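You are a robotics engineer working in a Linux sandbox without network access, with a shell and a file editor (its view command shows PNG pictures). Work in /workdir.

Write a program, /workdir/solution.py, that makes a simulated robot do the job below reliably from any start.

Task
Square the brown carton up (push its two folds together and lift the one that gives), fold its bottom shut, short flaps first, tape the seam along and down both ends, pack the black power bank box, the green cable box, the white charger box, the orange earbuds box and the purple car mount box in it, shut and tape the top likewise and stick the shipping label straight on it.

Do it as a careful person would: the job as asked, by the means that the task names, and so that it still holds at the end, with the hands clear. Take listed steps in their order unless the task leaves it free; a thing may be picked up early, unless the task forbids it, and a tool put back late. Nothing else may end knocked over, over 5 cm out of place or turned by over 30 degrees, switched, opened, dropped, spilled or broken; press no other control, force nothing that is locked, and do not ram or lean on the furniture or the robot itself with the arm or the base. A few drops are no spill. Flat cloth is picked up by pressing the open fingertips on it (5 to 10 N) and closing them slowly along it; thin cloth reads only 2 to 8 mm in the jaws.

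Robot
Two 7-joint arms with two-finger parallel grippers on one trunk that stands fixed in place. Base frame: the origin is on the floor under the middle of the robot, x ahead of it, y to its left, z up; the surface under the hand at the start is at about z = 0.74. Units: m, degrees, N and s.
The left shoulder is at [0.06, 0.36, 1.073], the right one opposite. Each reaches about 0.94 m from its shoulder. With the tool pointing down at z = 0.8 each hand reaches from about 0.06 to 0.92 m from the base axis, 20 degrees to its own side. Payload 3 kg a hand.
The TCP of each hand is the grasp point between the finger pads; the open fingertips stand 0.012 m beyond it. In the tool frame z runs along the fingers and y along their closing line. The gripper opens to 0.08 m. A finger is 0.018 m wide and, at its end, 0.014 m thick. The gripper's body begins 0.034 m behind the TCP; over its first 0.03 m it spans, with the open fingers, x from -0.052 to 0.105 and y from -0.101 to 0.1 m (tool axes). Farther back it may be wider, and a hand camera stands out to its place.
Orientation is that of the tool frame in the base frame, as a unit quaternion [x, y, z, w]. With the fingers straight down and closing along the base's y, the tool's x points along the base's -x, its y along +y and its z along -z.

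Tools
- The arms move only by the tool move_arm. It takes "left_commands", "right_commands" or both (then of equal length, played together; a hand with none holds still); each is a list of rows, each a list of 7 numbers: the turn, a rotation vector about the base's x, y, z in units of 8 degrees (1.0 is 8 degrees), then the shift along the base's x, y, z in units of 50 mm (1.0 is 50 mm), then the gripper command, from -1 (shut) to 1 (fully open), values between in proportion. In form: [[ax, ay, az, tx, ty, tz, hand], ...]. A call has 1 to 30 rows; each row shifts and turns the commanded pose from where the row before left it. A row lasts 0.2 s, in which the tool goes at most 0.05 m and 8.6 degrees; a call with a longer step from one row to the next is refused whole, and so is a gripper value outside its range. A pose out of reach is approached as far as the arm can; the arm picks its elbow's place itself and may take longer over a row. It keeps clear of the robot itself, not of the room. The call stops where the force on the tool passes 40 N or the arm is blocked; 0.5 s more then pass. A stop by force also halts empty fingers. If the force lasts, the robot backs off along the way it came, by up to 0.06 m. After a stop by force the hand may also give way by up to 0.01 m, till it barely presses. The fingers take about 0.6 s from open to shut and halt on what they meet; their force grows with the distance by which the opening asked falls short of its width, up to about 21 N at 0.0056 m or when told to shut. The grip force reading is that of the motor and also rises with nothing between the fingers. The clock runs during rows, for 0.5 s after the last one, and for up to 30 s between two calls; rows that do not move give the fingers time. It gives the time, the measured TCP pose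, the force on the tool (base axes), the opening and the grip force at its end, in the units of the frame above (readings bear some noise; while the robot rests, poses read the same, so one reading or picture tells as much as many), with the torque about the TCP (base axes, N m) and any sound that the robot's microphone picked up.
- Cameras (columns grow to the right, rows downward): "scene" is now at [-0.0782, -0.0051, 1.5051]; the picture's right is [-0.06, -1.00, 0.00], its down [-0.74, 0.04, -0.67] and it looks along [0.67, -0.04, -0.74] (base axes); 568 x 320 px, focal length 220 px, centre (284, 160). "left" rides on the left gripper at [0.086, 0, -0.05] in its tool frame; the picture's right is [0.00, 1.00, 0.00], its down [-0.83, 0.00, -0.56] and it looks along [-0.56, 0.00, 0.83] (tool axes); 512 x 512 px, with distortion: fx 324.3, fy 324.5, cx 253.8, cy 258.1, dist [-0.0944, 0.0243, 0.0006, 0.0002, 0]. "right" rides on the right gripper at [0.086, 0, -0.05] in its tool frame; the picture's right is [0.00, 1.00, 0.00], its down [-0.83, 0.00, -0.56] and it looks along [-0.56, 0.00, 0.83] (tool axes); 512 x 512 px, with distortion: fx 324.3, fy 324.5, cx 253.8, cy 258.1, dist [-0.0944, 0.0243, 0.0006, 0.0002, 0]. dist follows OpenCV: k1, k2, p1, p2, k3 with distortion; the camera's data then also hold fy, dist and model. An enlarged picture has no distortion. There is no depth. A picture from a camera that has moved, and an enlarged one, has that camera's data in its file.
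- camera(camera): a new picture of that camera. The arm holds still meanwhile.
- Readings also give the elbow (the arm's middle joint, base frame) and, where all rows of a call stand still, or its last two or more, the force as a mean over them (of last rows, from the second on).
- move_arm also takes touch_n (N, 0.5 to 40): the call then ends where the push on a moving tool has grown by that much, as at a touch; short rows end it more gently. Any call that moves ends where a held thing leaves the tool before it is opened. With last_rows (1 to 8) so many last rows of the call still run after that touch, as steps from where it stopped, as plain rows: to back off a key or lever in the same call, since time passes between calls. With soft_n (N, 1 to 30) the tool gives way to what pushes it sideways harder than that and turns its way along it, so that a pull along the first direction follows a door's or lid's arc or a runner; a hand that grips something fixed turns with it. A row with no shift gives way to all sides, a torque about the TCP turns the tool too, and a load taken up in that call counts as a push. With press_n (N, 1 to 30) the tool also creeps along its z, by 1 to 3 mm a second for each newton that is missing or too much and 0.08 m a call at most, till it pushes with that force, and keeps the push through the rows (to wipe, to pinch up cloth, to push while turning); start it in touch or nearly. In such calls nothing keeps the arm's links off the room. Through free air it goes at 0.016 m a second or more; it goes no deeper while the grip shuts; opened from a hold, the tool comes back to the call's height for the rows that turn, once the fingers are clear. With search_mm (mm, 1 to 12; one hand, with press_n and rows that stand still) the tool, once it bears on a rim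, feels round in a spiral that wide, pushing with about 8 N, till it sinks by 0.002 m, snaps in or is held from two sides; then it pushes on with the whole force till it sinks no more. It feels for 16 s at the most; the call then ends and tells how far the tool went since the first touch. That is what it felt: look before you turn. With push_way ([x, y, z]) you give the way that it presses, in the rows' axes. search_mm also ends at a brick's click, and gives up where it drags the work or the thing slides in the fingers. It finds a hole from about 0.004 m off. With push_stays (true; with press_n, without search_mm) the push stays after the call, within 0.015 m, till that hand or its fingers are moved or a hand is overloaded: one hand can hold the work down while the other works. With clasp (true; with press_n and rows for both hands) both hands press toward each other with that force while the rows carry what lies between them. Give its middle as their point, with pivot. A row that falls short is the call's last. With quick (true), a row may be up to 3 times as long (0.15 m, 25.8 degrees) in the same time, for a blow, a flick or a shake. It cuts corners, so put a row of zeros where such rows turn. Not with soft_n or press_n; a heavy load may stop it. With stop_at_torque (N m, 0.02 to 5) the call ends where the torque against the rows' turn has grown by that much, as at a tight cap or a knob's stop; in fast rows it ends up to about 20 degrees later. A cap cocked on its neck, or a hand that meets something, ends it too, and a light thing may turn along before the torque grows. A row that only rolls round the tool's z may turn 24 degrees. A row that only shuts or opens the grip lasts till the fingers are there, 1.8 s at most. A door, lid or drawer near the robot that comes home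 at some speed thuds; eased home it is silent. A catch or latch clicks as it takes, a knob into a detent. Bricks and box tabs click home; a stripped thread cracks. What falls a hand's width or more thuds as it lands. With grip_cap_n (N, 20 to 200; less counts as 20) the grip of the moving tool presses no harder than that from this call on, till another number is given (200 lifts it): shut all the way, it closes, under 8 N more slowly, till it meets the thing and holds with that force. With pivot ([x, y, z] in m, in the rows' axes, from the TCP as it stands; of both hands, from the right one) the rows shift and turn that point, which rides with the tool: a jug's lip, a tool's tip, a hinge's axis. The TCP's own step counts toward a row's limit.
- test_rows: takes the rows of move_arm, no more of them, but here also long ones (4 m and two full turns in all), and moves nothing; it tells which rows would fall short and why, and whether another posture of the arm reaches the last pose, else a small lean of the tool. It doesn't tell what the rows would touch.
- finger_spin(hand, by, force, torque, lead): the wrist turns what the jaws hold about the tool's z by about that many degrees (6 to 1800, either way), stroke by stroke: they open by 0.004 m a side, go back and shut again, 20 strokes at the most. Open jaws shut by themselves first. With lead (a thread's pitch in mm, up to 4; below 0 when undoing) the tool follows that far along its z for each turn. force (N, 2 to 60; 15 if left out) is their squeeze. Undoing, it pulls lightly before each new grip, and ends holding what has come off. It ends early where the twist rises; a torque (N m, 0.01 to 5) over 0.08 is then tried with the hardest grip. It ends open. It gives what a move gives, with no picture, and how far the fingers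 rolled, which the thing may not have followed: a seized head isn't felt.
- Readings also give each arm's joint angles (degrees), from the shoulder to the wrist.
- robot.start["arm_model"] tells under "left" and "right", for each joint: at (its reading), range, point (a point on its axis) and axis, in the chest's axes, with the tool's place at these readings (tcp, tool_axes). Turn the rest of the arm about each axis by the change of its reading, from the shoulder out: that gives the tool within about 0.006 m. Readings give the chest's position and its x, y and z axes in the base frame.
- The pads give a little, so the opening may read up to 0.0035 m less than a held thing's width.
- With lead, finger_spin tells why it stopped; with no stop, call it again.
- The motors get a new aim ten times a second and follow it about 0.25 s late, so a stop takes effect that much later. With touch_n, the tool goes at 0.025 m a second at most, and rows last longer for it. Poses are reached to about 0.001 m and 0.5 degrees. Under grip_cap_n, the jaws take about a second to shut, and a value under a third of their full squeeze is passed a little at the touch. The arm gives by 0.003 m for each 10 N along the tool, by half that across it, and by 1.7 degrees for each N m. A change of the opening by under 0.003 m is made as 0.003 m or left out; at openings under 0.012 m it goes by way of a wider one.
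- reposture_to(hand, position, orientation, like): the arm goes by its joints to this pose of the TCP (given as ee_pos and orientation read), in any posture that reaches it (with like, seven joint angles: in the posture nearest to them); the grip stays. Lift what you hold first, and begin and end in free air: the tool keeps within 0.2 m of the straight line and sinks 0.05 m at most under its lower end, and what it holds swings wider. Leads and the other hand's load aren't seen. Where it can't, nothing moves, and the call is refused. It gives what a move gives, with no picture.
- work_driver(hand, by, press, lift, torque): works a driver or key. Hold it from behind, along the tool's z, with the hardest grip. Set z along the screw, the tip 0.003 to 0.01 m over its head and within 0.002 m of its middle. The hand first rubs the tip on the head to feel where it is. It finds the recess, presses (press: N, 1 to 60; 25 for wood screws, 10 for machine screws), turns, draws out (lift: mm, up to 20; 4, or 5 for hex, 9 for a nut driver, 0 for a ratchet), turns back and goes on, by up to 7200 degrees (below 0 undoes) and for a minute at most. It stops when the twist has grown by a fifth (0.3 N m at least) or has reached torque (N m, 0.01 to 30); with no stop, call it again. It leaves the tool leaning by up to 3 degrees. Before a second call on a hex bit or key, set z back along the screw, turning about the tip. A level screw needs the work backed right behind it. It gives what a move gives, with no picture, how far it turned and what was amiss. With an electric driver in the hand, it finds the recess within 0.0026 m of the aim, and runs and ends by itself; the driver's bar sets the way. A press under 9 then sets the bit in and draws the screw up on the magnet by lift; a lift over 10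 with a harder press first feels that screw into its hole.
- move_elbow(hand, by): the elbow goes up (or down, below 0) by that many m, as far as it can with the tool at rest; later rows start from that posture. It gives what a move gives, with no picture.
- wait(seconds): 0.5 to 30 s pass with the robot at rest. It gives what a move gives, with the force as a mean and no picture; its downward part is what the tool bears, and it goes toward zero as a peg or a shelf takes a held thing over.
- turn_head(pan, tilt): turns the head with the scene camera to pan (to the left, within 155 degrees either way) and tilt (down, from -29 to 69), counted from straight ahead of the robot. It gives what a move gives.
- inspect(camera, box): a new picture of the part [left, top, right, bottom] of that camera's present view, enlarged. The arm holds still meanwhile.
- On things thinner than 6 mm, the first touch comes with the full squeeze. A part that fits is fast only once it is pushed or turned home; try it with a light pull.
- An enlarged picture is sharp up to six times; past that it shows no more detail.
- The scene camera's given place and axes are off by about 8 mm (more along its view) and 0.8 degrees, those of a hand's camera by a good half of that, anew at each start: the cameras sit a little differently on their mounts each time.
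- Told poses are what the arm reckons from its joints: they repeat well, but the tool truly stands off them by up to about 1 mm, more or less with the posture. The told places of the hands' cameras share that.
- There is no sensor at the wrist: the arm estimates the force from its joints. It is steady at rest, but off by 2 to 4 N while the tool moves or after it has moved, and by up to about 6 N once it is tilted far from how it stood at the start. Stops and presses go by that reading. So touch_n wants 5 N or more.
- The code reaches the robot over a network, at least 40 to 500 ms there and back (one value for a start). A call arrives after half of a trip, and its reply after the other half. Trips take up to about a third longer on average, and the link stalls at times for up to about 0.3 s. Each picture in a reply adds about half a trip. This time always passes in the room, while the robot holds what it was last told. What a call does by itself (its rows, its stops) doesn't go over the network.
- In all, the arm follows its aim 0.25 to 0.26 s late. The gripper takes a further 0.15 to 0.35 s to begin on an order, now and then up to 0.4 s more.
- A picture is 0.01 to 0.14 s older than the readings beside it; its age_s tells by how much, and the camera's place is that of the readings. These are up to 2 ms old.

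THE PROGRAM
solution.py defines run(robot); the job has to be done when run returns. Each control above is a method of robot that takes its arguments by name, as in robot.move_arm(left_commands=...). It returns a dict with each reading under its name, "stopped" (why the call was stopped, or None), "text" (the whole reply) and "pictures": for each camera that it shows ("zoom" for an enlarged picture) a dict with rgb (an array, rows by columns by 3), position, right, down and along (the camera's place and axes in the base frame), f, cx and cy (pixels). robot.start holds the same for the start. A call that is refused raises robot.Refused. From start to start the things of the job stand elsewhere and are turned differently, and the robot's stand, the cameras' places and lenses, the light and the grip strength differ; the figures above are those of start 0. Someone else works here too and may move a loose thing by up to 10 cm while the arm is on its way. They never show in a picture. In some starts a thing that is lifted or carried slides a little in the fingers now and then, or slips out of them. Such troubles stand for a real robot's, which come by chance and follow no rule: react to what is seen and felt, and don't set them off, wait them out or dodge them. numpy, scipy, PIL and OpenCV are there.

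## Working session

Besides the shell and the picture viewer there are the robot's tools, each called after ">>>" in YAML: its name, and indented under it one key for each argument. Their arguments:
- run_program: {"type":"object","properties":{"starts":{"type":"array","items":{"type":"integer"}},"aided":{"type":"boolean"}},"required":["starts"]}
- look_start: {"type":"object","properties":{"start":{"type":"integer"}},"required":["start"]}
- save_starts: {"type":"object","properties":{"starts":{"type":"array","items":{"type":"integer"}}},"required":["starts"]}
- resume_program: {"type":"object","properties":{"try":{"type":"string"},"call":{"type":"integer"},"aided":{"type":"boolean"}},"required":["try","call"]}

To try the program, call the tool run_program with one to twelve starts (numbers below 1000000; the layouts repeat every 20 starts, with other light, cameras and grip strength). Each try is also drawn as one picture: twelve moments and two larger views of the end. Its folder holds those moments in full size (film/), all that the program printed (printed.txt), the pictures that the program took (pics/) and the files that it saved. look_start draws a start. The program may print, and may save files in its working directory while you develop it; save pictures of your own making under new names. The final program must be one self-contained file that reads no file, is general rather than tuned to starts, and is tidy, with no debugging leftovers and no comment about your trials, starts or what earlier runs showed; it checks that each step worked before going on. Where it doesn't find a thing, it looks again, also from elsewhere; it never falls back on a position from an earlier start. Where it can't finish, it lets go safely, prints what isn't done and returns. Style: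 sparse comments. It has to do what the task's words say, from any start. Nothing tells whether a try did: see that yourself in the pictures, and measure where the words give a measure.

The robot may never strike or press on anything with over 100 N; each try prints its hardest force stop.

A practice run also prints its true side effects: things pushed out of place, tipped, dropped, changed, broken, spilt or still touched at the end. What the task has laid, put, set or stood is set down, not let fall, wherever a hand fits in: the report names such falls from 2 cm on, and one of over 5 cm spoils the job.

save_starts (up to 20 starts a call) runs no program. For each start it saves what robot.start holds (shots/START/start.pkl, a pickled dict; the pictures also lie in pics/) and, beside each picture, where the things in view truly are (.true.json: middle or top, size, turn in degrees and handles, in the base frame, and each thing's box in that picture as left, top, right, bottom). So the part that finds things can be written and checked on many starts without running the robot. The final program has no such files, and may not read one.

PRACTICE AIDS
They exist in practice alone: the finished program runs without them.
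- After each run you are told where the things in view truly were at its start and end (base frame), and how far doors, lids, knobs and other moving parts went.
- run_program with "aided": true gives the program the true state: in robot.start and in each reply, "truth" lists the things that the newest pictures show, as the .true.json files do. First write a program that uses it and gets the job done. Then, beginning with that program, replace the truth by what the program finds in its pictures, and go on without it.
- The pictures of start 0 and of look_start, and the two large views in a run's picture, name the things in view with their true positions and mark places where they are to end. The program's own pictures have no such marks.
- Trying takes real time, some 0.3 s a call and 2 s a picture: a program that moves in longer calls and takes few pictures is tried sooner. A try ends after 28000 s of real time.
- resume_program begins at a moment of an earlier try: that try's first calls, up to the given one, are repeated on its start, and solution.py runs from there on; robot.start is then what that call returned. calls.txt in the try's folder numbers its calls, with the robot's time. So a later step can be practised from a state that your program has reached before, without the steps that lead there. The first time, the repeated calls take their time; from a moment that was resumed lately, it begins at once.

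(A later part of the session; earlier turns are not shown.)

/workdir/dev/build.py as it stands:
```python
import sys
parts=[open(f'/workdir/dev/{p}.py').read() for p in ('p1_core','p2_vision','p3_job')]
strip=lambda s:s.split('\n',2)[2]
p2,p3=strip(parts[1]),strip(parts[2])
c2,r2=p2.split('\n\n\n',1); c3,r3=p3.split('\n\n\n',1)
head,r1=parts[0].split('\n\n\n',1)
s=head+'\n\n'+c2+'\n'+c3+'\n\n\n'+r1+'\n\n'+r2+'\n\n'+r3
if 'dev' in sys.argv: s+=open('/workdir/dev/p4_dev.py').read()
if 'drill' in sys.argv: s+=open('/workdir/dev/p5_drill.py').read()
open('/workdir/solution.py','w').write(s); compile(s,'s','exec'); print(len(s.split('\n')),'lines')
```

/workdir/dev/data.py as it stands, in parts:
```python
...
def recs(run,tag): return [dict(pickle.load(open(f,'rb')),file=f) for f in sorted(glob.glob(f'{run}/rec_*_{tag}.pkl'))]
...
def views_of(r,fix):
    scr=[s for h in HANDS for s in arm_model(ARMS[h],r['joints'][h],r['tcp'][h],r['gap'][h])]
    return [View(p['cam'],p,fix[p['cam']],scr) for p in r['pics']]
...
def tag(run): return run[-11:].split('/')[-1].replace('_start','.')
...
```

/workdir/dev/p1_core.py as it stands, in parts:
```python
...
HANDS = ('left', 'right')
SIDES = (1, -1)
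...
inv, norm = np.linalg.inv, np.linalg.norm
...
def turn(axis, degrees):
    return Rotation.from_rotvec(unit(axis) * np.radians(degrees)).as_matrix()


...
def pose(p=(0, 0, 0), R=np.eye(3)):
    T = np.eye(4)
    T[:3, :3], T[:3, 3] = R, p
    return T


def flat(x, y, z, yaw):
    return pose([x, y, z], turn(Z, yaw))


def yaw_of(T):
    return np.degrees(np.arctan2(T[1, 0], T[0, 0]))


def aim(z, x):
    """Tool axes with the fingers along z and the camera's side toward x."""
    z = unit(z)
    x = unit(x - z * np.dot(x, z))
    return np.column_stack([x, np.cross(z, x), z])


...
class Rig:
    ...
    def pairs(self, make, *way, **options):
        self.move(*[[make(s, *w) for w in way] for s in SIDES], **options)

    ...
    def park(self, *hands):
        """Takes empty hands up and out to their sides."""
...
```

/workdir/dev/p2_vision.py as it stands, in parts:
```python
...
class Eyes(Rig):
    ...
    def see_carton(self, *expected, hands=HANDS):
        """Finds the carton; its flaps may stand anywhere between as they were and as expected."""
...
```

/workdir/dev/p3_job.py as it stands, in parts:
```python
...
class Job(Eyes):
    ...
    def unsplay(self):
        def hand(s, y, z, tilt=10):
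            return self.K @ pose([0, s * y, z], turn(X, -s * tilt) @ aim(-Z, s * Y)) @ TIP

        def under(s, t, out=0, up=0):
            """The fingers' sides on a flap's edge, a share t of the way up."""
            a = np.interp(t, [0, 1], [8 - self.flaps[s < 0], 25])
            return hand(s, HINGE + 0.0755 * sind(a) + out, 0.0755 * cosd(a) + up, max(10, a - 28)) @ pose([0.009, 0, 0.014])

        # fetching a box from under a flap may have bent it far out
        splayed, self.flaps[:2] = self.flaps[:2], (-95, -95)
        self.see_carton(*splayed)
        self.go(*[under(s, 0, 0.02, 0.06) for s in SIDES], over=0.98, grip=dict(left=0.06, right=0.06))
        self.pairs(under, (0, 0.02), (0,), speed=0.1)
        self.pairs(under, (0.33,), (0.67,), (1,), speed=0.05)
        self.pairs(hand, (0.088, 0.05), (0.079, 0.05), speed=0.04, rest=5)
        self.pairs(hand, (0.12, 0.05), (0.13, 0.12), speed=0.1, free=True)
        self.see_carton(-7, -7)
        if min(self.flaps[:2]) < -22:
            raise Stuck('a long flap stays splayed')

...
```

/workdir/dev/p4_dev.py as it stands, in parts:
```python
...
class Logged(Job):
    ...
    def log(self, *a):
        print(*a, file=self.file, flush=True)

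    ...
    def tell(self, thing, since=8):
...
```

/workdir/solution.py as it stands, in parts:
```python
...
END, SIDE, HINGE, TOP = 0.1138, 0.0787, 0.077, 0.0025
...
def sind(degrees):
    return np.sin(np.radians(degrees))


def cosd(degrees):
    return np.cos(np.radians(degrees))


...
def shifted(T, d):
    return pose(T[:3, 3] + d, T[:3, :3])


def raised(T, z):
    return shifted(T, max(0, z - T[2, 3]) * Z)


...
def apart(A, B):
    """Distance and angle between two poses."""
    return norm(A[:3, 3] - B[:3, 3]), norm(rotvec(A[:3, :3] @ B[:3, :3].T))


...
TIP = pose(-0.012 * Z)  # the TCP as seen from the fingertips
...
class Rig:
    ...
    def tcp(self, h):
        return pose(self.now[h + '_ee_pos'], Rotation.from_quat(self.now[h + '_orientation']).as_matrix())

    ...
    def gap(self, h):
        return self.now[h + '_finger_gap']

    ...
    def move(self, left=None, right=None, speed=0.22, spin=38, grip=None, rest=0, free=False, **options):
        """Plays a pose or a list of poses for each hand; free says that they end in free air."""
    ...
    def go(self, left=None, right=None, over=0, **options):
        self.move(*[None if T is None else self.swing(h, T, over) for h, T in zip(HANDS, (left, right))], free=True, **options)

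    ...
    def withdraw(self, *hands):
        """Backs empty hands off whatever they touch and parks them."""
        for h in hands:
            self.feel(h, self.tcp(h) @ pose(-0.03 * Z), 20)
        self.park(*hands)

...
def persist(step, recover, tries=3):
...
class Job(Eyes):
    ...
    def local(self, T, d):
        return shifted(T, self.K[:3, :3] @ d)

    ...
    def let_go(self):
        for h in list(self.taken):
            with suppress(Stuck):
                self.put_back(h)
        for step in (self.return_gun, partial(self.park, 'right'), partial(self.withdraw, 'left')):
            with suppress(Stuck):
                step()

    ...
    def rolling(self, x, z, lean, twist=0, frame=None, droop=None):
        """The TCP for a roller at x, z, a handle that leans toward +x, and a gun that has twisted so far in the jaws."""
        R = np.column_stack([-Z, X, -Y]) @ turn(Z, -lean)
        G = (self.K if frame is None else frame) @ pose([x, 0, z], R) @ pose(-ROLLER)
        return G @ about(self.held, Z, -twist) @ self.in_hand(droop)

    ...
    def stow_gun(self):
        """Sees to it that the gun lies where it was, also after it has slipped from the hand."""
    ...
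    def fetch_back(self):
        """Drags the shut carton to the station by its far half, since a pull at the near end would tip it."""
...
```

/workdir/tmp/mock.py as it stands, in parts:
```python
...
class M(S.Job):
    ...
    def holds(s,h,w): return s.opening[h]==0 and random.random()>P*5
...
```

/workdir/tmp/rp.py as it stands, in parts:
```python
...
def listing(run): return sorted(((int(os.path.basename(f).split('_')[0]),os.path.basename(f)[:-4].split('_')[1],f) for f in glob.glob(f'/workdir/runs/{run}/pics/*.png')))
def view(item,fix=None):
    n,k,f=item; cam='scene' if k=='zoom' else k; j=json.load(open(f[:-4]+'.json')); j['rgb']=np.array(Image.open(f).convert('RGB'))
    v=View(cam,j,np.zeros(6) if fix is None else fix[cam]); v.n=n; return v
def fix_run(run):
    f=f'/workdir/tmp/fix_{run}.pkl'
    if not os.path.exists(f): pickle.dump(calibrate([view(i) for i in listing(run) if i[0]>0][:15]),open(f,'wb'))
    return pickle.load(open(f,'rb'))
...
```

View /workdir/tmp/a.png

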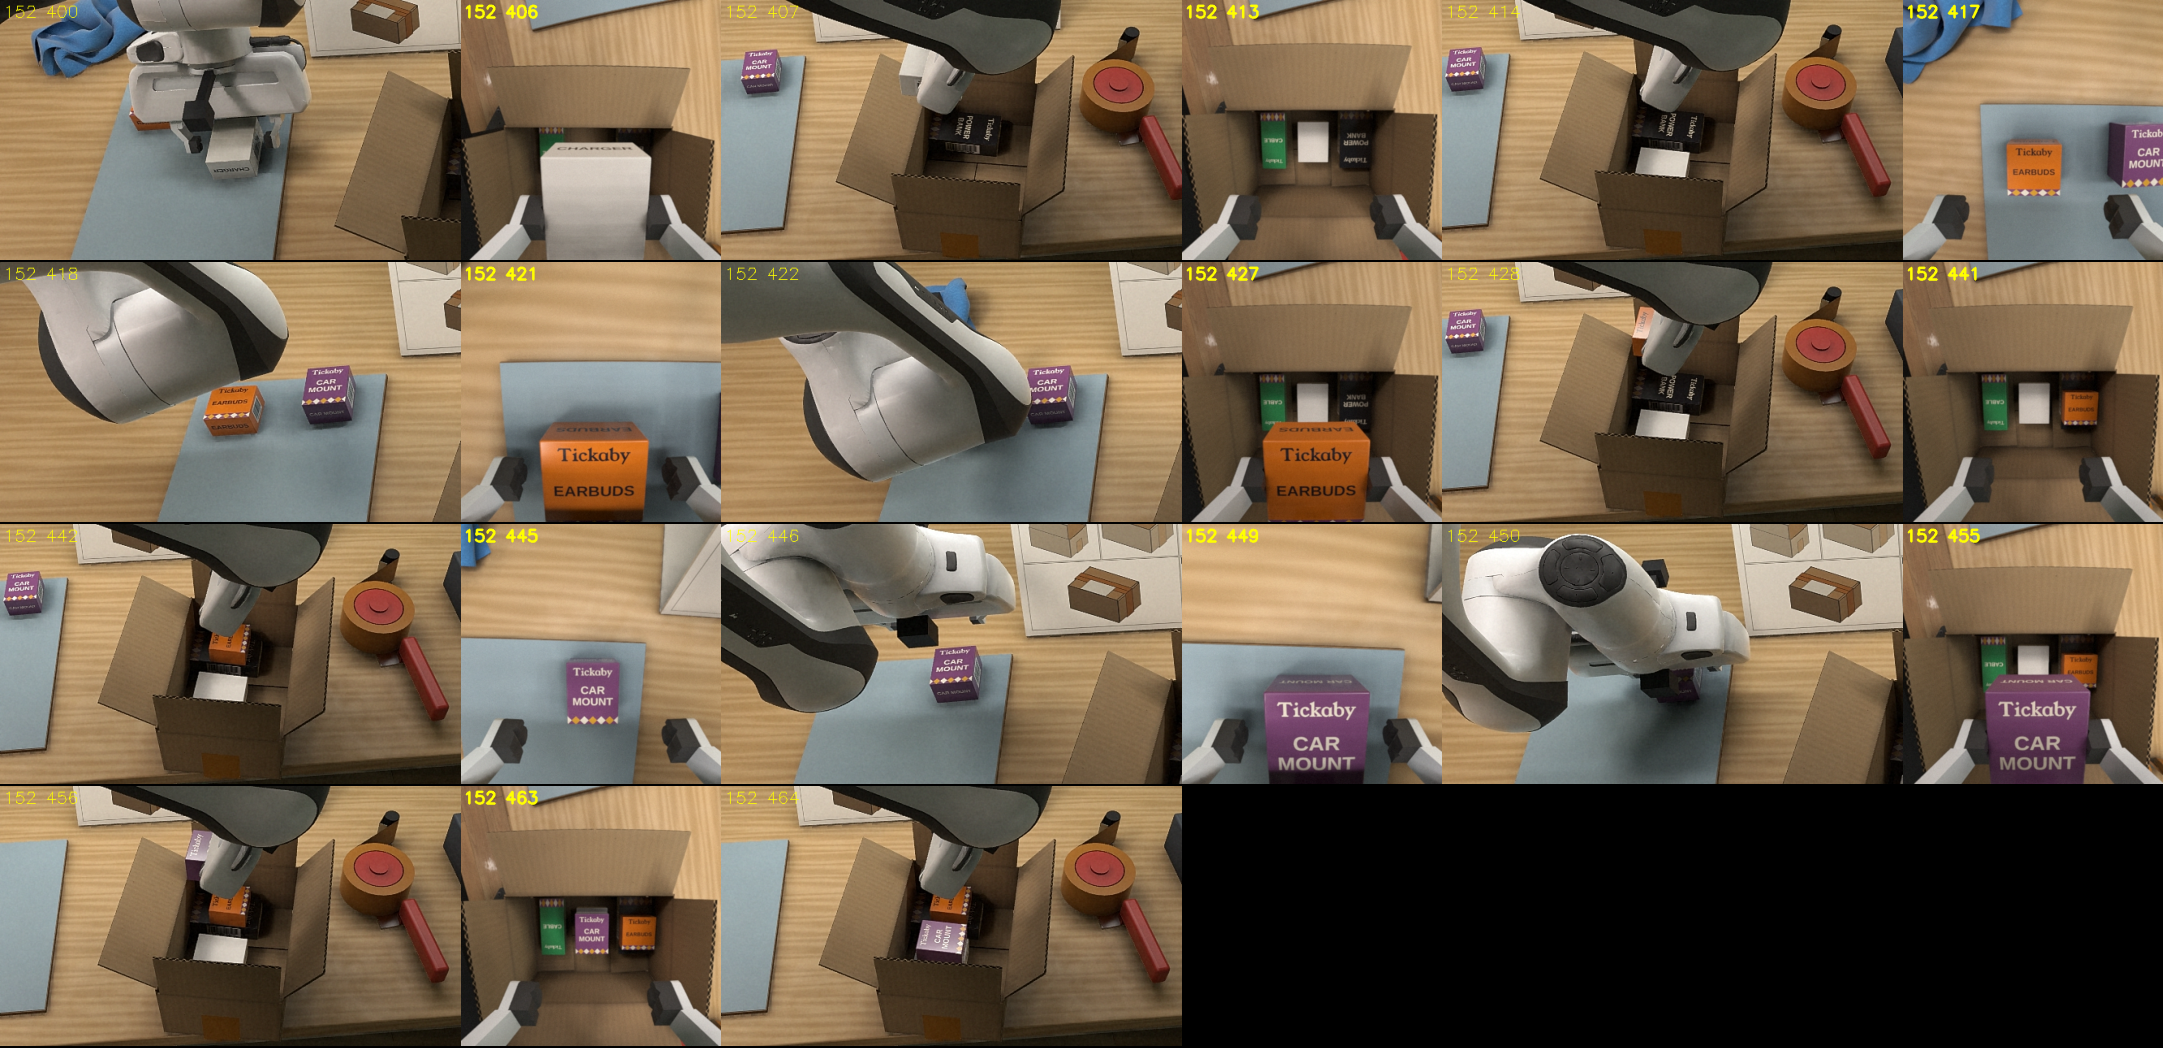

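```bash
cd /workdir/tmp; cat > fl.py <<'E'
from rp import *
class E(Eyes):
    def __init__(s): pass
    def look(s,*h,**k):
        if h: return list(s.vs)
        return []
def test(vs,K,flaps):
    e=E(); e.vs=vs; e.K=K; e.flaps=[-95,-95,*flaps[2:]]; t=time.time()
    e.see_carton(*flaps[:2]); return np.round(e.flaps), (e.K-K)[:2,3].round(3), round(time.time()-t,1)
for run in sorted(glob.glob('/workdir/runs/09[23]_*')):
    R=[r for r in recs(run,'see_carton') if r['stage']=='fold_shorts' and r['guess'][2,3]<.88]
    for r in R: print(tag(run),test(views_of(r,r['fix']),r['guess'],[-34,-34,64,64]))
run='095_start152'; fix=fix_run(run); L=[i for i in listing(run) if 465<=i[0]<=500]
print([(i[0],i[1]) for i in L])
cam=pose([0.086,0,-0.05],np.array([[0,1,0],[-.83,0,-.56],[-.56,0,.83]]).T)
v=view([i for i in listing(run) if i[0]==463][0],fix)
K=v.told@inv(cam)@inv(pose([0,.018,.23-.095],turn(X,27)@aim(-Z,Y))); K=flat(*K[:3,3],yaw_of(K))
for k in range(len(L)-2):
    if [i[1] for i in L[k:k+3]]==['left','right','zoom']:
        vs=[view(i,fix) for i in L[k:k+3]]
        for f0 in (-34,-45): print(L[k][0],test(vs,K,[f0,-34,64,64]))
E
python3 fl.py
```

```text
92.102 (array([-35., -35.,  65.,  66.]), array([-0.003,  0.   ]), 0.9)
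92.103 (array([-34., -34.,  68.,  64.]), array([ 0.004, -0.002]), 0.8)
92.106 (array([-35., -34.,  71.,  63.]), array([ 0.007, -0.002]), 0.8)
92.107 (array([-34., -34.,  64.,  65.]), array([-0.003,  0.   ]), 0.8)
92.110 (array([-34., -34.,  67.,  64.]), array([ 0.003, -0.   ]), 0.8)
92.111 (array([-34., -34.,  69.,  60.]), array([ 0.012, -0.002]), 0.8)
92.115 (array([-34., -35.,  66.,  64.]), array([ 0.003, -0.   ]), 0.8)
92.116 (array([-35., -36.,  68.,  65.]), array([-0.001,  0.001]), 0.8)
92.118 (array([-35., -34.,  64.,  66.]), array([-0.007,  0.001]), 0.8)
93.104 (array([-34., -34.,  66.,  65.]), array([ 0.001, -0.   ]), 0.8)
93.120 (array([-34., -34.,  75.,  60.]), array([ 0.015, -0.003]), 0.8)
93.121 (array([-35., -34.,  69.,  64.]), array([ 0.006, -0.002]), 0.9)
93.125 (array([-36., -35.,  66.,  66.]), array([-0.001, -0.001]), 0.9)
93.126 (array([-35., -34.,  73.,  59.]), array([ 0.017, -0.003]), 0.8)
93.128 (array([-35., -34.,  69.,  64.]), array([ 0.004, -0.001]), 0.8)
93.132 (array([-36., -35.,  70.,  64.]), array([ 0.007, -0.002]), 0.9)
93.133 (array([-35., -34.,  68.,  64.]), array([ 0.004, -0.001]), 0.9)
93.134 (array([-35., -34.,  63.,  65.]), array([-0.005,  0.001]), 0.9)
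93.137 (array([-35., -35.,  66.,  65.]), array([0., 0.]), 0.9)
93.138 (array([-34., -34.,  69.,  62.]), array([ 0.006, -0.002]), 0.9)
93.139 (array([-34., -34.,  75.,  59.]), array([ 0.018, -0.003]), 0.9)
[(473, 'left'), (474, 'right'), (475, 'zoom'), (480, 'left'), (481, 'right'), (482, 'zoom'), (483, 'zoom'), (493, 'left'), (494, 'right'), (495, 'zoom')]
473 (array([-63., -34.,  64.,  66.]), array([-0.001,  0.001]), 0.6)
473 (array([-61., -34.,  64.,  66.]), array([-0.001,  0.001]), 0.6)
480 (array([-61., -26.,  65.,  65.]), array([0.007, 0.035]), 4.9)
480 (array([-61., -26.,  65.,  66.]), array([0.007, 0.035]), 4.8)
493 (array([-61., -10.,  90.,  60.]), array([0.006, 0.034]), 3.6)
493 (array([-60., -23.,  75.,  60.]), array([0.007, 0.034]), 3.7)
```

```bash
cd /workdir && python3 - <<'E'
def sub(f,a,b,n=1):
    s=open(f).read(); assert s.count(a)==n,(f,a,s.count(a)); open(f,'w').write(s.replace(a,b))
sub('dev/p3_job.py',"""        # fetching a box from under a flap may have bent it far out
        splayed, self.flaps[:2] = self.flaps[:2], (-95, -95)
        self.see_carton(*splayed)
""","""        self.flaps[:2] = -95, -95  # fetching a box from under a flap may have bent it far out
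        self.see_carton(-25, -25)
""")
E
cd tmp; sed -i "s/\[-34,-34,64,64\]/[-25,-25,64,64]/; s/r\['stage'\]=='fold_shorts'/r['stage'] in('fold_shorts','unsplay')/; s/for f0 in (-34,-45)/for f0 in (-25,)/; s/\[f0,-34,/[f0,-25,/; s/09\[23\]_/093_/" fl.py; python3 fl.py
```

```text
93.104 (array([-34., -34.,  66.,  65.]), array([ 0.001, -0.   ]), 0.8)
93.104 (array([-8., -9., 66., 65.]), array([-0.001,  0.001]), 0.9)
93.120 (array([-34., -34.,  75.,  60.]), array([ 0.015, -0.003]), 0.8)
93.120 (array([ -7., -10.,  75.,  60.]), array([-0.   ,  0.003]), 0.9)
93.121 (array([-35., -34.,  69.,  64.]), array([ 0.006, -0.002]), 0.8)
93.121 (array([-8., -9., 69., 64.]), array([-0.001, -0.   ]), 0.9)
93.125 (array([-36., -35.,  66.,  66.]), array([-0.001, -0.001]), 0.8)
93.125 (array([-8., -8., 66., 65.]), array([-0.001,  0.001]), 0.9)
93.126 (array([-35., -34.,  73.,  59.]), array([ 0.017, -0.003]), 0.8)
93.126 (array([ -9., -10.,  72.,  59.]), array([-0.001,  0.001]), 0.9)
93.128 (array([-35., -34.,  69.,  64.]), array([ 0.004, -0.001]), 0.8)
93.128 (array([-8., -9., 69., 64.]), array([-0.002,  0.   ]), 0.9)
93.132 (array([-36., -35.,  70.,  64.]), array([ 0.007, -0.002]), 0.8)
93.132 (array([-8., -9., 70., 63.]), array([-0.001,  0.001]), 0.9)
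93.133 (array([-35., -34.,  68.,  64.]), array([ 0.004, -0.001]), 0.8)
93.133 (array([-7., -8., 68., 64.]), array([-0.002,  0.001]), 0.9)
93.134 (array([-35., -34.,  63.,  65.]), array([-0.005,  0.001]), 0.8)
93.134 (array([-10.,  -9.,  63.,  65.]), array([-0.001,  0.001]), 0.9)
93.137 (array([-35., -35.,  66.,  65.]), array([0., 0.]), 0.8)
93.137 (array([-8., -8., 66., 65.]), array([0., 0.]), 1.0)
93.138 (array([-34., -34.,  69.,  62.]), array([ 0.006, -0.002]), 0.9)
93.138 (array([ -9., -10.,  68.,  62.]), array([-0.001,  0.001]), 1.0)
93.139 (array([-34., -34.,  75.,  59.]), array([ 0.018, -0.003]), 0.8)
93.139 (array([-6., -9., 74., 60.]), array([-0.001,  0.001]), 1.0)
[(473, 'left'), (474, 'right'), (475, 'zoom'), (480, 'left'), (481, 'right'), (482, 'zoom'), (483, 'zoom'), (493, 'left'), (494, 'right'), (495, 'zoom')]
473 (array([-61., -34.,  64.,  66.]), array([-0.001,  0.001]), 0.6)
480 (array([-61., -26.,  65.,  66.]), array([0.007, 0.035]), 4.7)
493 (array([-61., -10.,  89.,  62.]), array([0.006, 0.034]), 3.6)
```

```bash
cd /workdir; for r in runs/095_*; do echo "== $r"; cut -c1-110 $r/printed.txt | grep -v "packed, taped"; done; grep -h -B1 "left the tool" runs/09[0234]_*/log.txt | grep -v "^--" | cut -c1-170 | head -60
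```

```text
== runs/095_start152
Packing was cut short: stopped in row 4 (left hand): the held thing left the tool; the commanded pose is now t
Trying again: the hand does not get round the white charger box
Trying again: a long flap stays up
Trying again: a long flap stays up
Stopped: a long flap stays up. Not done: folding its top shut, taping its top, sticking the label on.
== runs/095_start153
Trying again: stopped in row 5 (right hand): the held thing left the tool; the commanded pose is now the measu
== runs/095_start154
== runs/095_start155
Packing was cut short: stopped in row 16 (left hand): the held thing left the tool; the commanded pose is now 
== runs/095_start156
Packing was cut short: stopped in row 10 (left hand): the held thing left the tool; the commanded pose is now 
== runs/095_start157
Trying again: stopped in row 8 (right hand): the held thing left the tool; the commanded pose is now the measu
Trying again: no tape comes off on the flaps
Packing was cut short: stopped in row 2 (left hand): the held thing left the tool; the commanded pose is now t
== runs/095_start158
== runs/095_start159
== runs/095_start160
Trying again: no tape comes off on the flaps
== runs/095_start161
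Packing was cut short: stopped in row 11 (left hand): the held thing left the tool; the commanded pose is now 
== runs/095_start162
== runs/095_start163
Trying again: no tape comes off on the flaps
Trying again: no tape comes off on the flaps
The tape gun is not back in its place.
Trying again: the hand does not get round the tape gun
#93 t150 take_gun:185 | r [0.608,-0.322,1.014] e[0,0,-1] 0d F[0.2,0.6,-3.5] g22.0 
   extra {'stopped': 'stopped in row 16 (right hand): the held thing left the tool; the commanded pose is now the measured one'}

FAILED 6 take_gun Stuck('stopped in row 16 (right hand): the held thing left the tool; the commanded pose is now the measured one') []
#316 t529 take_gun:181 | r [0.569,-0.374,0.776] e[0,0,1] 0d F[0.6,-0.4,3.0] g24.5 
   extra {'stopped': 'stopped in row 10 (right hand): the held thing left the tool; the commanded pose is now the measured one'}

FAILED 22 take_gun Stuck('stopped in row 10 (right hand): the held thing left the tool; the commanded pose is now the measured one') []
#318 t546 take_gun:185 | r [0.652,-0.237,1.015] e[0,0,0] 0d F[0.1,0.6,-4.1] g21.8 
   extra {'stopped': 'stopped in row 18 (right hand): the held thing left the tool; the commanded pose is now the measured one'}

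FAILED 22 take_gun Stuck('stopped in row 18 (right hand): the held thing left the tool; the commanded pose is now the measured one') ['#319 heard thud']
   held [-35.0, -16.5, 2.7] -14.7 true [-35.1, -16.8, 1.2] -14.8
   extra {'stopped': 'stopped in row 13 (right hand): the held thing left the tool; the commanded pose is now the measured one'}
#365 t643 carry:1103 | r [0.742,-0.283,0.962] e[-1,1,0] 0d F[0.2,0.1,3.3] g0.0 N25.7 q[-37,46,32,104,91,74,78] 
   !! take_gun Stuck('stopped in row 13 (right hand): the held thing left the tool; the commanded pose is now the measured one') 
===== stow_gun  #370 22:17:43
   extra {'stopped': 'stopped in row 29 (right hand): the held thing left the tool; the commanded pose is now the measured one'}
#470 t811 seize:910 | r [0.507,-0.37,0.772] e[0,0,2] 1d F[-1.9,0.7,5.7] g23.8 N28.8 
   extra {'stopped': 'stopped in row 6 (right hand): the held thing left the tool; the commanded pose is now the measured one'}
#471 t812 lift_gun:1112 | r [0.507,-0.37,0.834] e[0,0,-16] 2d F[-0.8,-0.1,-0.1] g0.0 q[-19,14,18,142,-14,35,0] 
   !! take_gun Stuck('stopped in row 6 (right hand): the held thing left the tool; the commanded pose is now the measured one') 
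#280 t595 seize:945 | l [0.689,0.346,0.775] e[0,0,0] 0d F[0.7,0.9,-0.4] g50.9 N26.3 
   extra {'stopped': 'stopped in row 2 (left hand): the held thing left the tool; the commanded pose is now the measured one'}
#435 t918 return_gun:1237 | r [0.487,-0.082,1.102] e[0,0,-1] 0d F[-1.1,-0.5,-0.9] g24.7 
   extra {'stopped': 'stopped in row 18 (right hand): the held thing left the tool; the commanded pose is now the measured one'}
#313 t624 fetch:1434 | l [0.646,0.251,0.81] e[1,0,1] 1d F[-0.9,0.0,1.6] g48.6 
   extra {'stopped': 'stopped in row 4 (left hand): the held thing left the tool; the commanded pose is now the measured one'}
#1012 t2024 fetch:1468 | l [0.689,0.36,0.805] e[-1,0,0] 0d F[2.1,-1.3,-0.2] g51.2 
   extra {'stopped': 'stopped in row 18 (left hand): the held thing left the tool; the commanded pose is now the measured one'}
```

```bash
cd /workdir && cp dev/p5_drill.py old/p5_094.py && cat > dev/p5_drill.py <<'E'


# ---- practice only: made-up mishaps
class Drill(Logged):
    def __init__(self, robot):
        self.armed = None
        super().__init__(robot)
        self.rng = np.random.default_rng(int(self.head.rgb.astype(int).sum()))
        self.slips = {c: int(self.rng.integers(3, 34)) for c in self.rng.permutation(['black', 'green', 'white', 'orange', 'purple'])[:3]}
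        self.bend = self.rng.random() < 0.5

    def call(self, name, **kw):
        h = self.armed and self.armed[0]
        if name == 'move_arm' and h and [k for k in kw if 'commands' in k] == [h + '_commands'] and 'touch_n' not in kw \
                and self.opening[h] == 0 and 0.015 < self.gap(h) and np.abs(np.array(kw[h + '_commands'])[:, :6]).max() > 0:
            rows, k = kw[h + '_commands'], self.armed[1]
            self.armed[1] -= len(rows)
            if k < len(rows):
                self.armed, loose = None, (self.gap(h) + 0.007) / 0.04 - 1
                super().call(name, **{h + '_commands': rows[:k] + [r[:6] + [loose] for r in rows[k:k + 3]]})
                super().call(name, **{h + '_commands': [[0.0] * 6 + [loose]] * 3})
                reply = super().call(name, **{h + '_commands': [[0.0] * 6 + [-1]] * 4})
                self.log('   !! DRILL slip', h, np.round(self.tcp(h)[:3, 3], 3), self.gap(h))
                return dict(reply, stopped='drill')
        return super().call(name, **kw)

    def pack(self, box):
        self.armed = ['left', self.slips[box.colour]] if box.colour in self.slips else None
        try:
            super().pack(box)
        except Stuck as e:
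            self.log('   !! DRILL gave up', e)
            self.let_go()
        self.armed = None

    def shut_top(self):
        if self.bend and self.flaps[0] > -45:
            def tip(a):
                return self.K @ pose([0, HINGE + 0.06 * sind(a) - 0.006 * cosd(a), 0.06 * cosd(a) + 0.003], aim(-Z, Y)) @ TIP
            self.go(shifted(tip(25), 0.06 * Z), over=0.98, grip=dict(left=0.06))
            self.move([tip(a) for a in range(25, int(self.rng.integers(85, 125)), 10)], speed=0.05, rest=5)
            self.move(raised(self.cmd['left'], 0.98), speed=0.1, free=True)
            self.log('   !! DRILL bent')
            self.see_carton()
        super().shut_top()

    def gun_drill(self):
        self.log('===== gun_drill')
        self.fetch_back()
        for kind in ('take', self.rng.choice(['take', 'back'])):
            self.armed = ['right', int(self.rng.integers(4, 45))] if kind == 'take' else None
            with suppress(Stuck):
                persist(self.take_gun, self.start_over, 3)
            self.armed = None
            if kind == 'back' and self.holds('right', 0.022):
                self.move(right=raised(self.cmd['right'], self.K[2, 3] + 0.2))
                self.move(right=self.local(self.rolling(-0.05, 0.07, -35), -0.12 * Y))
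                self.armed = ['right', int(self.rng.integers(0, 16))]
            self.stow_gun()
            self.armed = None
            self.log('   !! drill end', kind, self.tell(self.gun, 12), np.round(apart(self.gun.place, self.gun.home), 3))
        self.withdraw('left')
        self.see_carton()

    def steps(self):
        steps = super().steps()
        return steps[:4] + [('drill', self.gun_drill)] + steps[4:-1]


Job = Drill
E
python3 dev/build.py && cp solution.py old/sol_096_tidy.py && python3 tmp/mock.py 0 1 && python3 tmp/mock.py 0.01 6 2>&1 | tail -30 | cut -c1-150; python3 dev/build.py dev drill && python3 tmp/mock.py 0 2 2>&1 | tail -20 | cut -c1-220
```

```text
1700 lines
The carton is packed, taped and labelled.
0 346
Trying again: mock
Trying again: mock
Trying again: unseen
Trying again: mock
Packing was cut short: the white charger box has left the hand
Packing was cut short: mock
Trying again: mock
Trying again: mock
Trying again: mock
Stopped: mock. Not done: sticking the label on.
2 693
Trying again: unseen
Trying again: mock
Trying again: mock
Trying again: unseen
Taping was cut short: mock
Trying again: unseen
The carton is packed, taped and labelled.
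3 391
Trying again: mock
Trying again: mock
Trying again: mock
Trying again: mock
The carton is packed, taped and labelled.
4 420
Trying again: mock
Trying again: unseen
Taping was cut short: mock
Stopped: mock. Not done: taping its bottom, turning it upright, packing the black power bank box, packing the green cable box, packing the white charg
5 117
1980 lines
The carton is packed, taped and labelled.
0 353
The carton is packed, taped and labelled.
1 345
```

```bash
cd /workdir && python3 - <<'E'
s=open('dev/p5_drill.py').read(); i=s.index("            def tip(a):"); j=s.index("            self.log('   !! DRILL bent')")
s=s[:i]+'''            most = int(self.rng.integers(90, 125))

            def tip(s, a, up=0):
                a = a if s > 0 else min(a, 68)
                y = 0.068 + 0.062 * sind(a) - 0.002 * cosd(a) + 0.009 * np.clip((a - 70) / 30, 0, 1.6)
                return self.K @ pose([0, s * y, 0.062 * cosd(a) + 0.002 * sind(a) + up], aim(-Z, s * Y)) @ TIP
            self.go(*[tip(s, 20, 0.06) for s in SIDES], over=0.98, grip=dict(left=0.06, right=0.06))
            self.pairs(tip, *[(a,) for a in range(20, most, 10)], speed=0.05, rest=5)
            self.pairs(tip, (60, 0.01), (30, 0.07), speed=0.1, free=True)
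            self.park(*HANDS)
'''+s[j:]
open('dev/p5_drill.py','w').write(s)
E
python3 dev/build.py dev drill && python3 tmp/mock.py 0 2 2>&1 | tail -20 | cut -c1-220
```

```text
1985 lines
The carton is packed, taped and labelled.
0 353
The carton is packed, taped and labelled.
1 345
```

>>> run_program:
  starts: [164,165,166,167,168,169,170,171,172,173,174,175]
  aided: true

```text
start 164: the program ran to its end; ended at 1153 s after 670 calls; force stops 1, the hardest at 46 N; side effects: goods mount was dropped, not set down; purple car mount box was let fall 17 cm into its place; picture: runs/096_start164/film.png
truly, at the start (base frame, m): brown carton middle [0.655, 0.14, 0.742], turned -90.0 degrees; black power bank box middle [0.585, 0.35, 0.762], turned -92.0 degrees; brown carton inside top [0.61, 0.14, 0.818], turned -90.0 degrees; green cable box middle [0.67, 0.46, 0.76], turned -92.0 degrees; white charger box middle [0.703, 0.35, 0.765], turned -90.0 degrees; orange earbuds box middle [0.785, 0.46, 0.763], turned -90.0 degrees; purple car mount box middle [0.8, 0.35, 0.765], turned -88.0 degrees; shipping label middle [0.674, -0.395, 0.815], turned -90.0 degrees; brown carton back wall middle [0.655, -0.01, 0.751], turned to 178.0 degrees (shut 90.0, open 0.0); brown carton back bottom flap middle [0.566, -0.01, 0.751], turned to 0.0 degrees (shut 90.0, open 0.0); brown carton back top flap middle [0.744, -0.01, 0.751], turned to 0.0 degrees (shut 90.0, open 0.0); red tape gun middle [0.68, -0.235, 0.769], turned 10.0 degrees; brown carton front bottom flap middle [0.566, 0.14, 0.742], turned to 0.0 degrees (shut 90.0, open 0.0); brown carton left wall middle [0.655, 0.175, 0.748], turned to 2.0 degrees (shut 90.0, open 0.0);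 brown carton front top flap middle [0.744, 0.14, 0.742], turned to 0.0 degrees (shut 90.0, open 0.0); brown carton left bottom flap middle [0.57, 0.175, 0.748], turned to 0.0 degrees (shut 90.0, open 0.0)
truly, at the end (base frame, m): brown carton middle [0.62, 0.139, 0.792], turned -3.0 degrees; shipping label middle [0.679, -0.406, 0.815], turned -101.0 degrees; brown carton left top flap middle [0.543, 0.067, 0.839], turned to 89.8 degrees (shut 90.0, open 0.0); brown carton front top flap middle [0.617, 0.101, 0.843], turned to 90.1 degrees (shut 90.0, open 0.0)
truly, parts that move: brown carton back wall turns from 90 (shut) to 0 (open) degrees: 178 at the start, 45 to 178 on the way, 91.4 at the end; brown carton back bottom flap turns from 90 (shut) to 0 (open) degrees: 0 at the start, 0 to 90.3 on the way, 90 at the end; brown carton back top flap turns from 90 (shut) to 0 (open) degrees: 0 at the start, -67.8 to 90.3 on the way, 89.9 at the end; brown carton front bottom flap turns from 90 (shut) to 0 (open) degrees: 0 at the start, 0 to 90.3 on the way, 90 at the end; brown carton left wall turns from 90 (shut) to 0 (open) degrees: 2 at the start, 2 to 135 on the way, 88.6 at the end; brown carton front top flap turns from 90 (shut) to 0 (open) degrees: 0 at the start, -68.3 to 90.3 on the way, 90.1 at the end; brown carton left bottom flap turns from 90 (shut) to 0 (open) degrees: 0 at the start, 0 to 112 on the way, 89.7 at the end; brown carton left top flap turns from 90 (shut) to 0 (open) degrees: 0 at the start, -0.4 to 122.1 on the way, 89.8 at the end
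Trying again: drill
Trying again: drill
Packing was cut short: drill
Packing was cut short: drill
Packing was cut short: drill
The carton is packed, taped and labelled.

start 165: the program ran to its end; ended at 1527 s after 884 calls; force stops 0; side effects: none; picture: runs/096_start165/film.png
truly, at the start (base frame, m): brown carton middle [0.476, 0.013, 0.742], turned -89.0 degrees; black power bank box middle [0.438, 0.255, 0.762], turned -96.0 degrees; brown carton inside top [0.432, 0.012, 0.818], turned -89.0 degrees; green cable box middle [0.531, 0.359, 0.76], turned -96.0 degrees; white charger box middle [0.556, 0.247, 0.765], turned -94.0 degrees; orange earbuds box middle [0.646, 0.35, 0.763], turned -94.0 degrees; purple car mount box middle [0.653, 0.24, 0.765], turned -92.0 degrees; shipping label middle [0.508, -0.497, 0.815], turned -89.0 degrees; picking mat middle [0.542, 0.303, 0.744], turned -94.0 degrees; brown carton back wall middle [0.48, -0.137, 0.751], turned to 178.0 degrees (shut 90.0, open 0.0); brown carton back top flap middle [0.568, -0.135, 0.751], turned to 0.0 degrees (shut 90.0, open 0.0); brown carton back bottom flap middle [0.391, -0.139, 0.751], turned to 0.0 degrees (shut 90.0, open 0.0); brown carton front top flap middle [0.565, 0.015, 0.742], turned to 0.0 degrees (shut 90.0, open 0.0); brown carton left wall middle [0.476, 0.048, 0.748], turned to 2.0 degrees (shut 90.0, open 0.0); brown carton left top flap middle [0.56, 0.05, 0.748], turned to 0.0 degrees (shut 90.0, open 0.0); red tape gun middle [0.523, -0.318, 0.769], turned 6.0 degrees
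truly, at the end (base frame, m): brown carton middle [0.604, 0.145, 0.792], turned -1.0 degrees; shipping label middle [0.508, -0.497, 0.815], turned -89.0 degrees; red tape gun middle [0.522, -0.322, 0.769], turned 6.0 degrees; label feeder middle [0.534, -0.496, 0.777], turned -89.0 degrees; picking mat middle [0.542, 0.303, 0.744], turned -94.0 degrees; brown carton front top flap middle [0.603, 0.107, 0.843], turned to 90.1 degrees (shut 90.0, open 0.0); brown carton left top flap middle [0.53, 0.07, 0.839], turned to 89.8 degrees (shut 90.0, open 0.0)
truly, parts that move: brown carton back wall turns from 90 (shut) to 0 (open) degrees: 178 at the start, 45 to 178 on the way, 90.9 at the end; brown carton back top flap turns from 90 (shut) to 0 (open) degrees: 0 at the start, -69.9 to 90.3 on the way, 89.9 at the end; brown carton back bottom flap turns from 90 (shut) to 0 (open) degrees: 0 at the start, 0 to 90.3 on the way, 90 at the end; brown carton front top flap turns from 90 (shut) to 0 (open) degrees: 0 at the start, -68.3 to 90.3 on the way, 90.1 at the end; brown carton left wall turns from 90 (shut) to 0 (open) degrees: 2 at the start, 2 to 135 on the way, 89.1 at the end; brown carton left top flap turns from 90 (shut) to 0 (open) degrees: 0 at the start, -0.9 to 124.9 on the way, 89.8 at the end; brown carton right wall turns from 90 (shut) to 0 (open) degrees: 2 at the start, 2 to 135 on the way, 89.1 at the end; brown carton right bottom flap turns from 90 (shut) to 0 (open) degrees: -0 at the start, -0 to 124.5 on the way, 89.7 at the end
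Trying again: drill
Packing was cut short: drill
Trying again: the hand does not get round the black power bank box
Packing was cut short: drill
Trying again: the hand does not get round the orange earbuds box
Packing was cut short: drill
Trying again: the hand does not get round the purple car mount box
The carton is packed, taped and labelled.

start 166: the program ran to its end; ended at 2890 s after 1384 calls; force stops 0; side effects: goods cable was dropped, not set down; black power bank box was let fall 2 cm into its place; green cable box was let fall 21 cm into its place; picture: runs/096_start166/film.png
truly, at the start (base frame, m): brown carton middle [0.607, 0.154, 0.742], turned -84.0 degrees; black power bank box middle [0.588, 0.354, 0.762], turned -93.0 degrees; brown carton inside top [0.563, 0.15, 0.818], turned -84.0 degrees; green cable box middle [0.676, 0.463, 0.76], turned -93.0 degrees; white charger box middle [0.706, 0.352, 0.765], turned -91.0 degrees; orange earbuds box middle [0.791, 0.46, 0.763], turned -91.0 degrees; purple car mount box middle [0.803, 0.35, 0.765], turned -89.0 degrees; shipping label middle [0.693, -0.403, 0.815], turned -85.0 degrees; brown carton back bottom flap middle [0.534, -0.004, 0.751], turned to 0.0 degrees (shut 90.0, open 0.0); brown carton back wall middle [0.623, 0.005, 0.751], turned to 178.0 degrees (shut 90.0, open 0.0); brown carton front bottom flap middle [0.519, 0.145, 0.742], turned to 0.0 degrees (shut 90.0, open 0.0); brown carton back top flap middle [0.711, 0.014, 0.751], turned to 0.0 degrees (shut 90.0, open 0.0); brown carton left bottom flap middle [0.519, 0.18, 0.748], turned to 0.0 degrees (shut 90.0, open 0.0); red tape gun middle [0.695, -0.22, 0.769], turned 10.0 degrees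; brown carton left wall middle [0.604, 0.189, 0.748], turned to 2.0 degrees (shut 90.0, open 0.0); picking mat middle [0.689, 0.407, 0.744], turned -91.0 degrees
truly, at the end (base frame, m): brown carton middle [0.596, 0.099, 0.792], turned -14.0 degrees; white charger box middle [0.705, 0.354, 0.765], turned -90.0 degrees; orange earbuds box middle [0.654, 0.026, 0.79], turned -15.0 degrees; purple car mount box middle [0.584, 0.044, 0.784], turned -15.0 degrees; shipping label middle [0.693, -0.403, 0.815], turned -85.0 degrees; brown carton front top flap middle [0.589, 0.07, 0.866], turned to 52.8 degrees (shut 90.0, open 0.0)
truly, parts that move: brown carton back bottom flap turns from 90 (shut) to 0 (open) degrees: 0 at the start, 0 to 90.3 on the way, 90 at the end; brown carton back wall turns from 90 (shut) to 0 (open) degrees: 178 at the start, 45 to 178 on the way, 91.5 at the end; brown carton front bottom flap turns from 90 (shut) to 0 (open) degrees: 0 at the start, 0 to 90.3 on the way, 90 at the end; brown carton back top flap turns from 90 (shut) to 0 (open) degrees: 0 at the start, -67.5 to 90.3 on the way, 65.4 at the end; brown carton left bottom flap turns from 90 (shut) to 0 (open) degrees: 0 at the start, 0 to 110.9 on the way, 89.7 at the end; brown carton left wall turns from 90 (shut) to 0 (open) degrees: 2 at the start, 2 to 135 on the way, 88.5 at the end; brown carton left top flap turns from 90 (shut) to 0 (open) degrees: 0 at the start, -1.1 to 123.1 on the way, 88.8 at the end; brown carton front top flap turns from 90 (shut) to 0 (open) degrees: 0 at the start, -67.6 to 90.3 on the way, 52.8 at the end
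Trying again: stopped in row 6 (right hand): the held thing left the tool; the commanded pose is now the measured one
Trying again: drill
The tape gun is not back in its place.
Trying again: the hand does not get round the tape gun
Trying again: the hand does not get round the tape gun
The tape gun is not back in its place.
Packing was cut short: drill
Packing was cut short: drill
Packing was cut short: drill
Packing was cut short: something is in the way of the white charger box
Packing was cut short: something is in the way of the white charger box
Packing was cut short: something is in the way of the white charger box
Packing was cut short: something is in the way of the white charger box
Packing was cut short: something is in the way of the white charger box
Trying again: the hand does not get round the tape gun
Trying again: the hand does not get round the tape gun
Trying again: the hand does not get round the tape gun
Trying again: the hand does not get round the tape gun
Trying again: the hand does not get round the tape gun
Trying again: the hand does not get round the tape gun
Stopped: the hand does not get round the tape gun. Not done: taping its top.

start 167: the program ran to its end; ended at 691 s after 349 calls; force stops 0; side effects: none; picture: runs/096_start167/film.png
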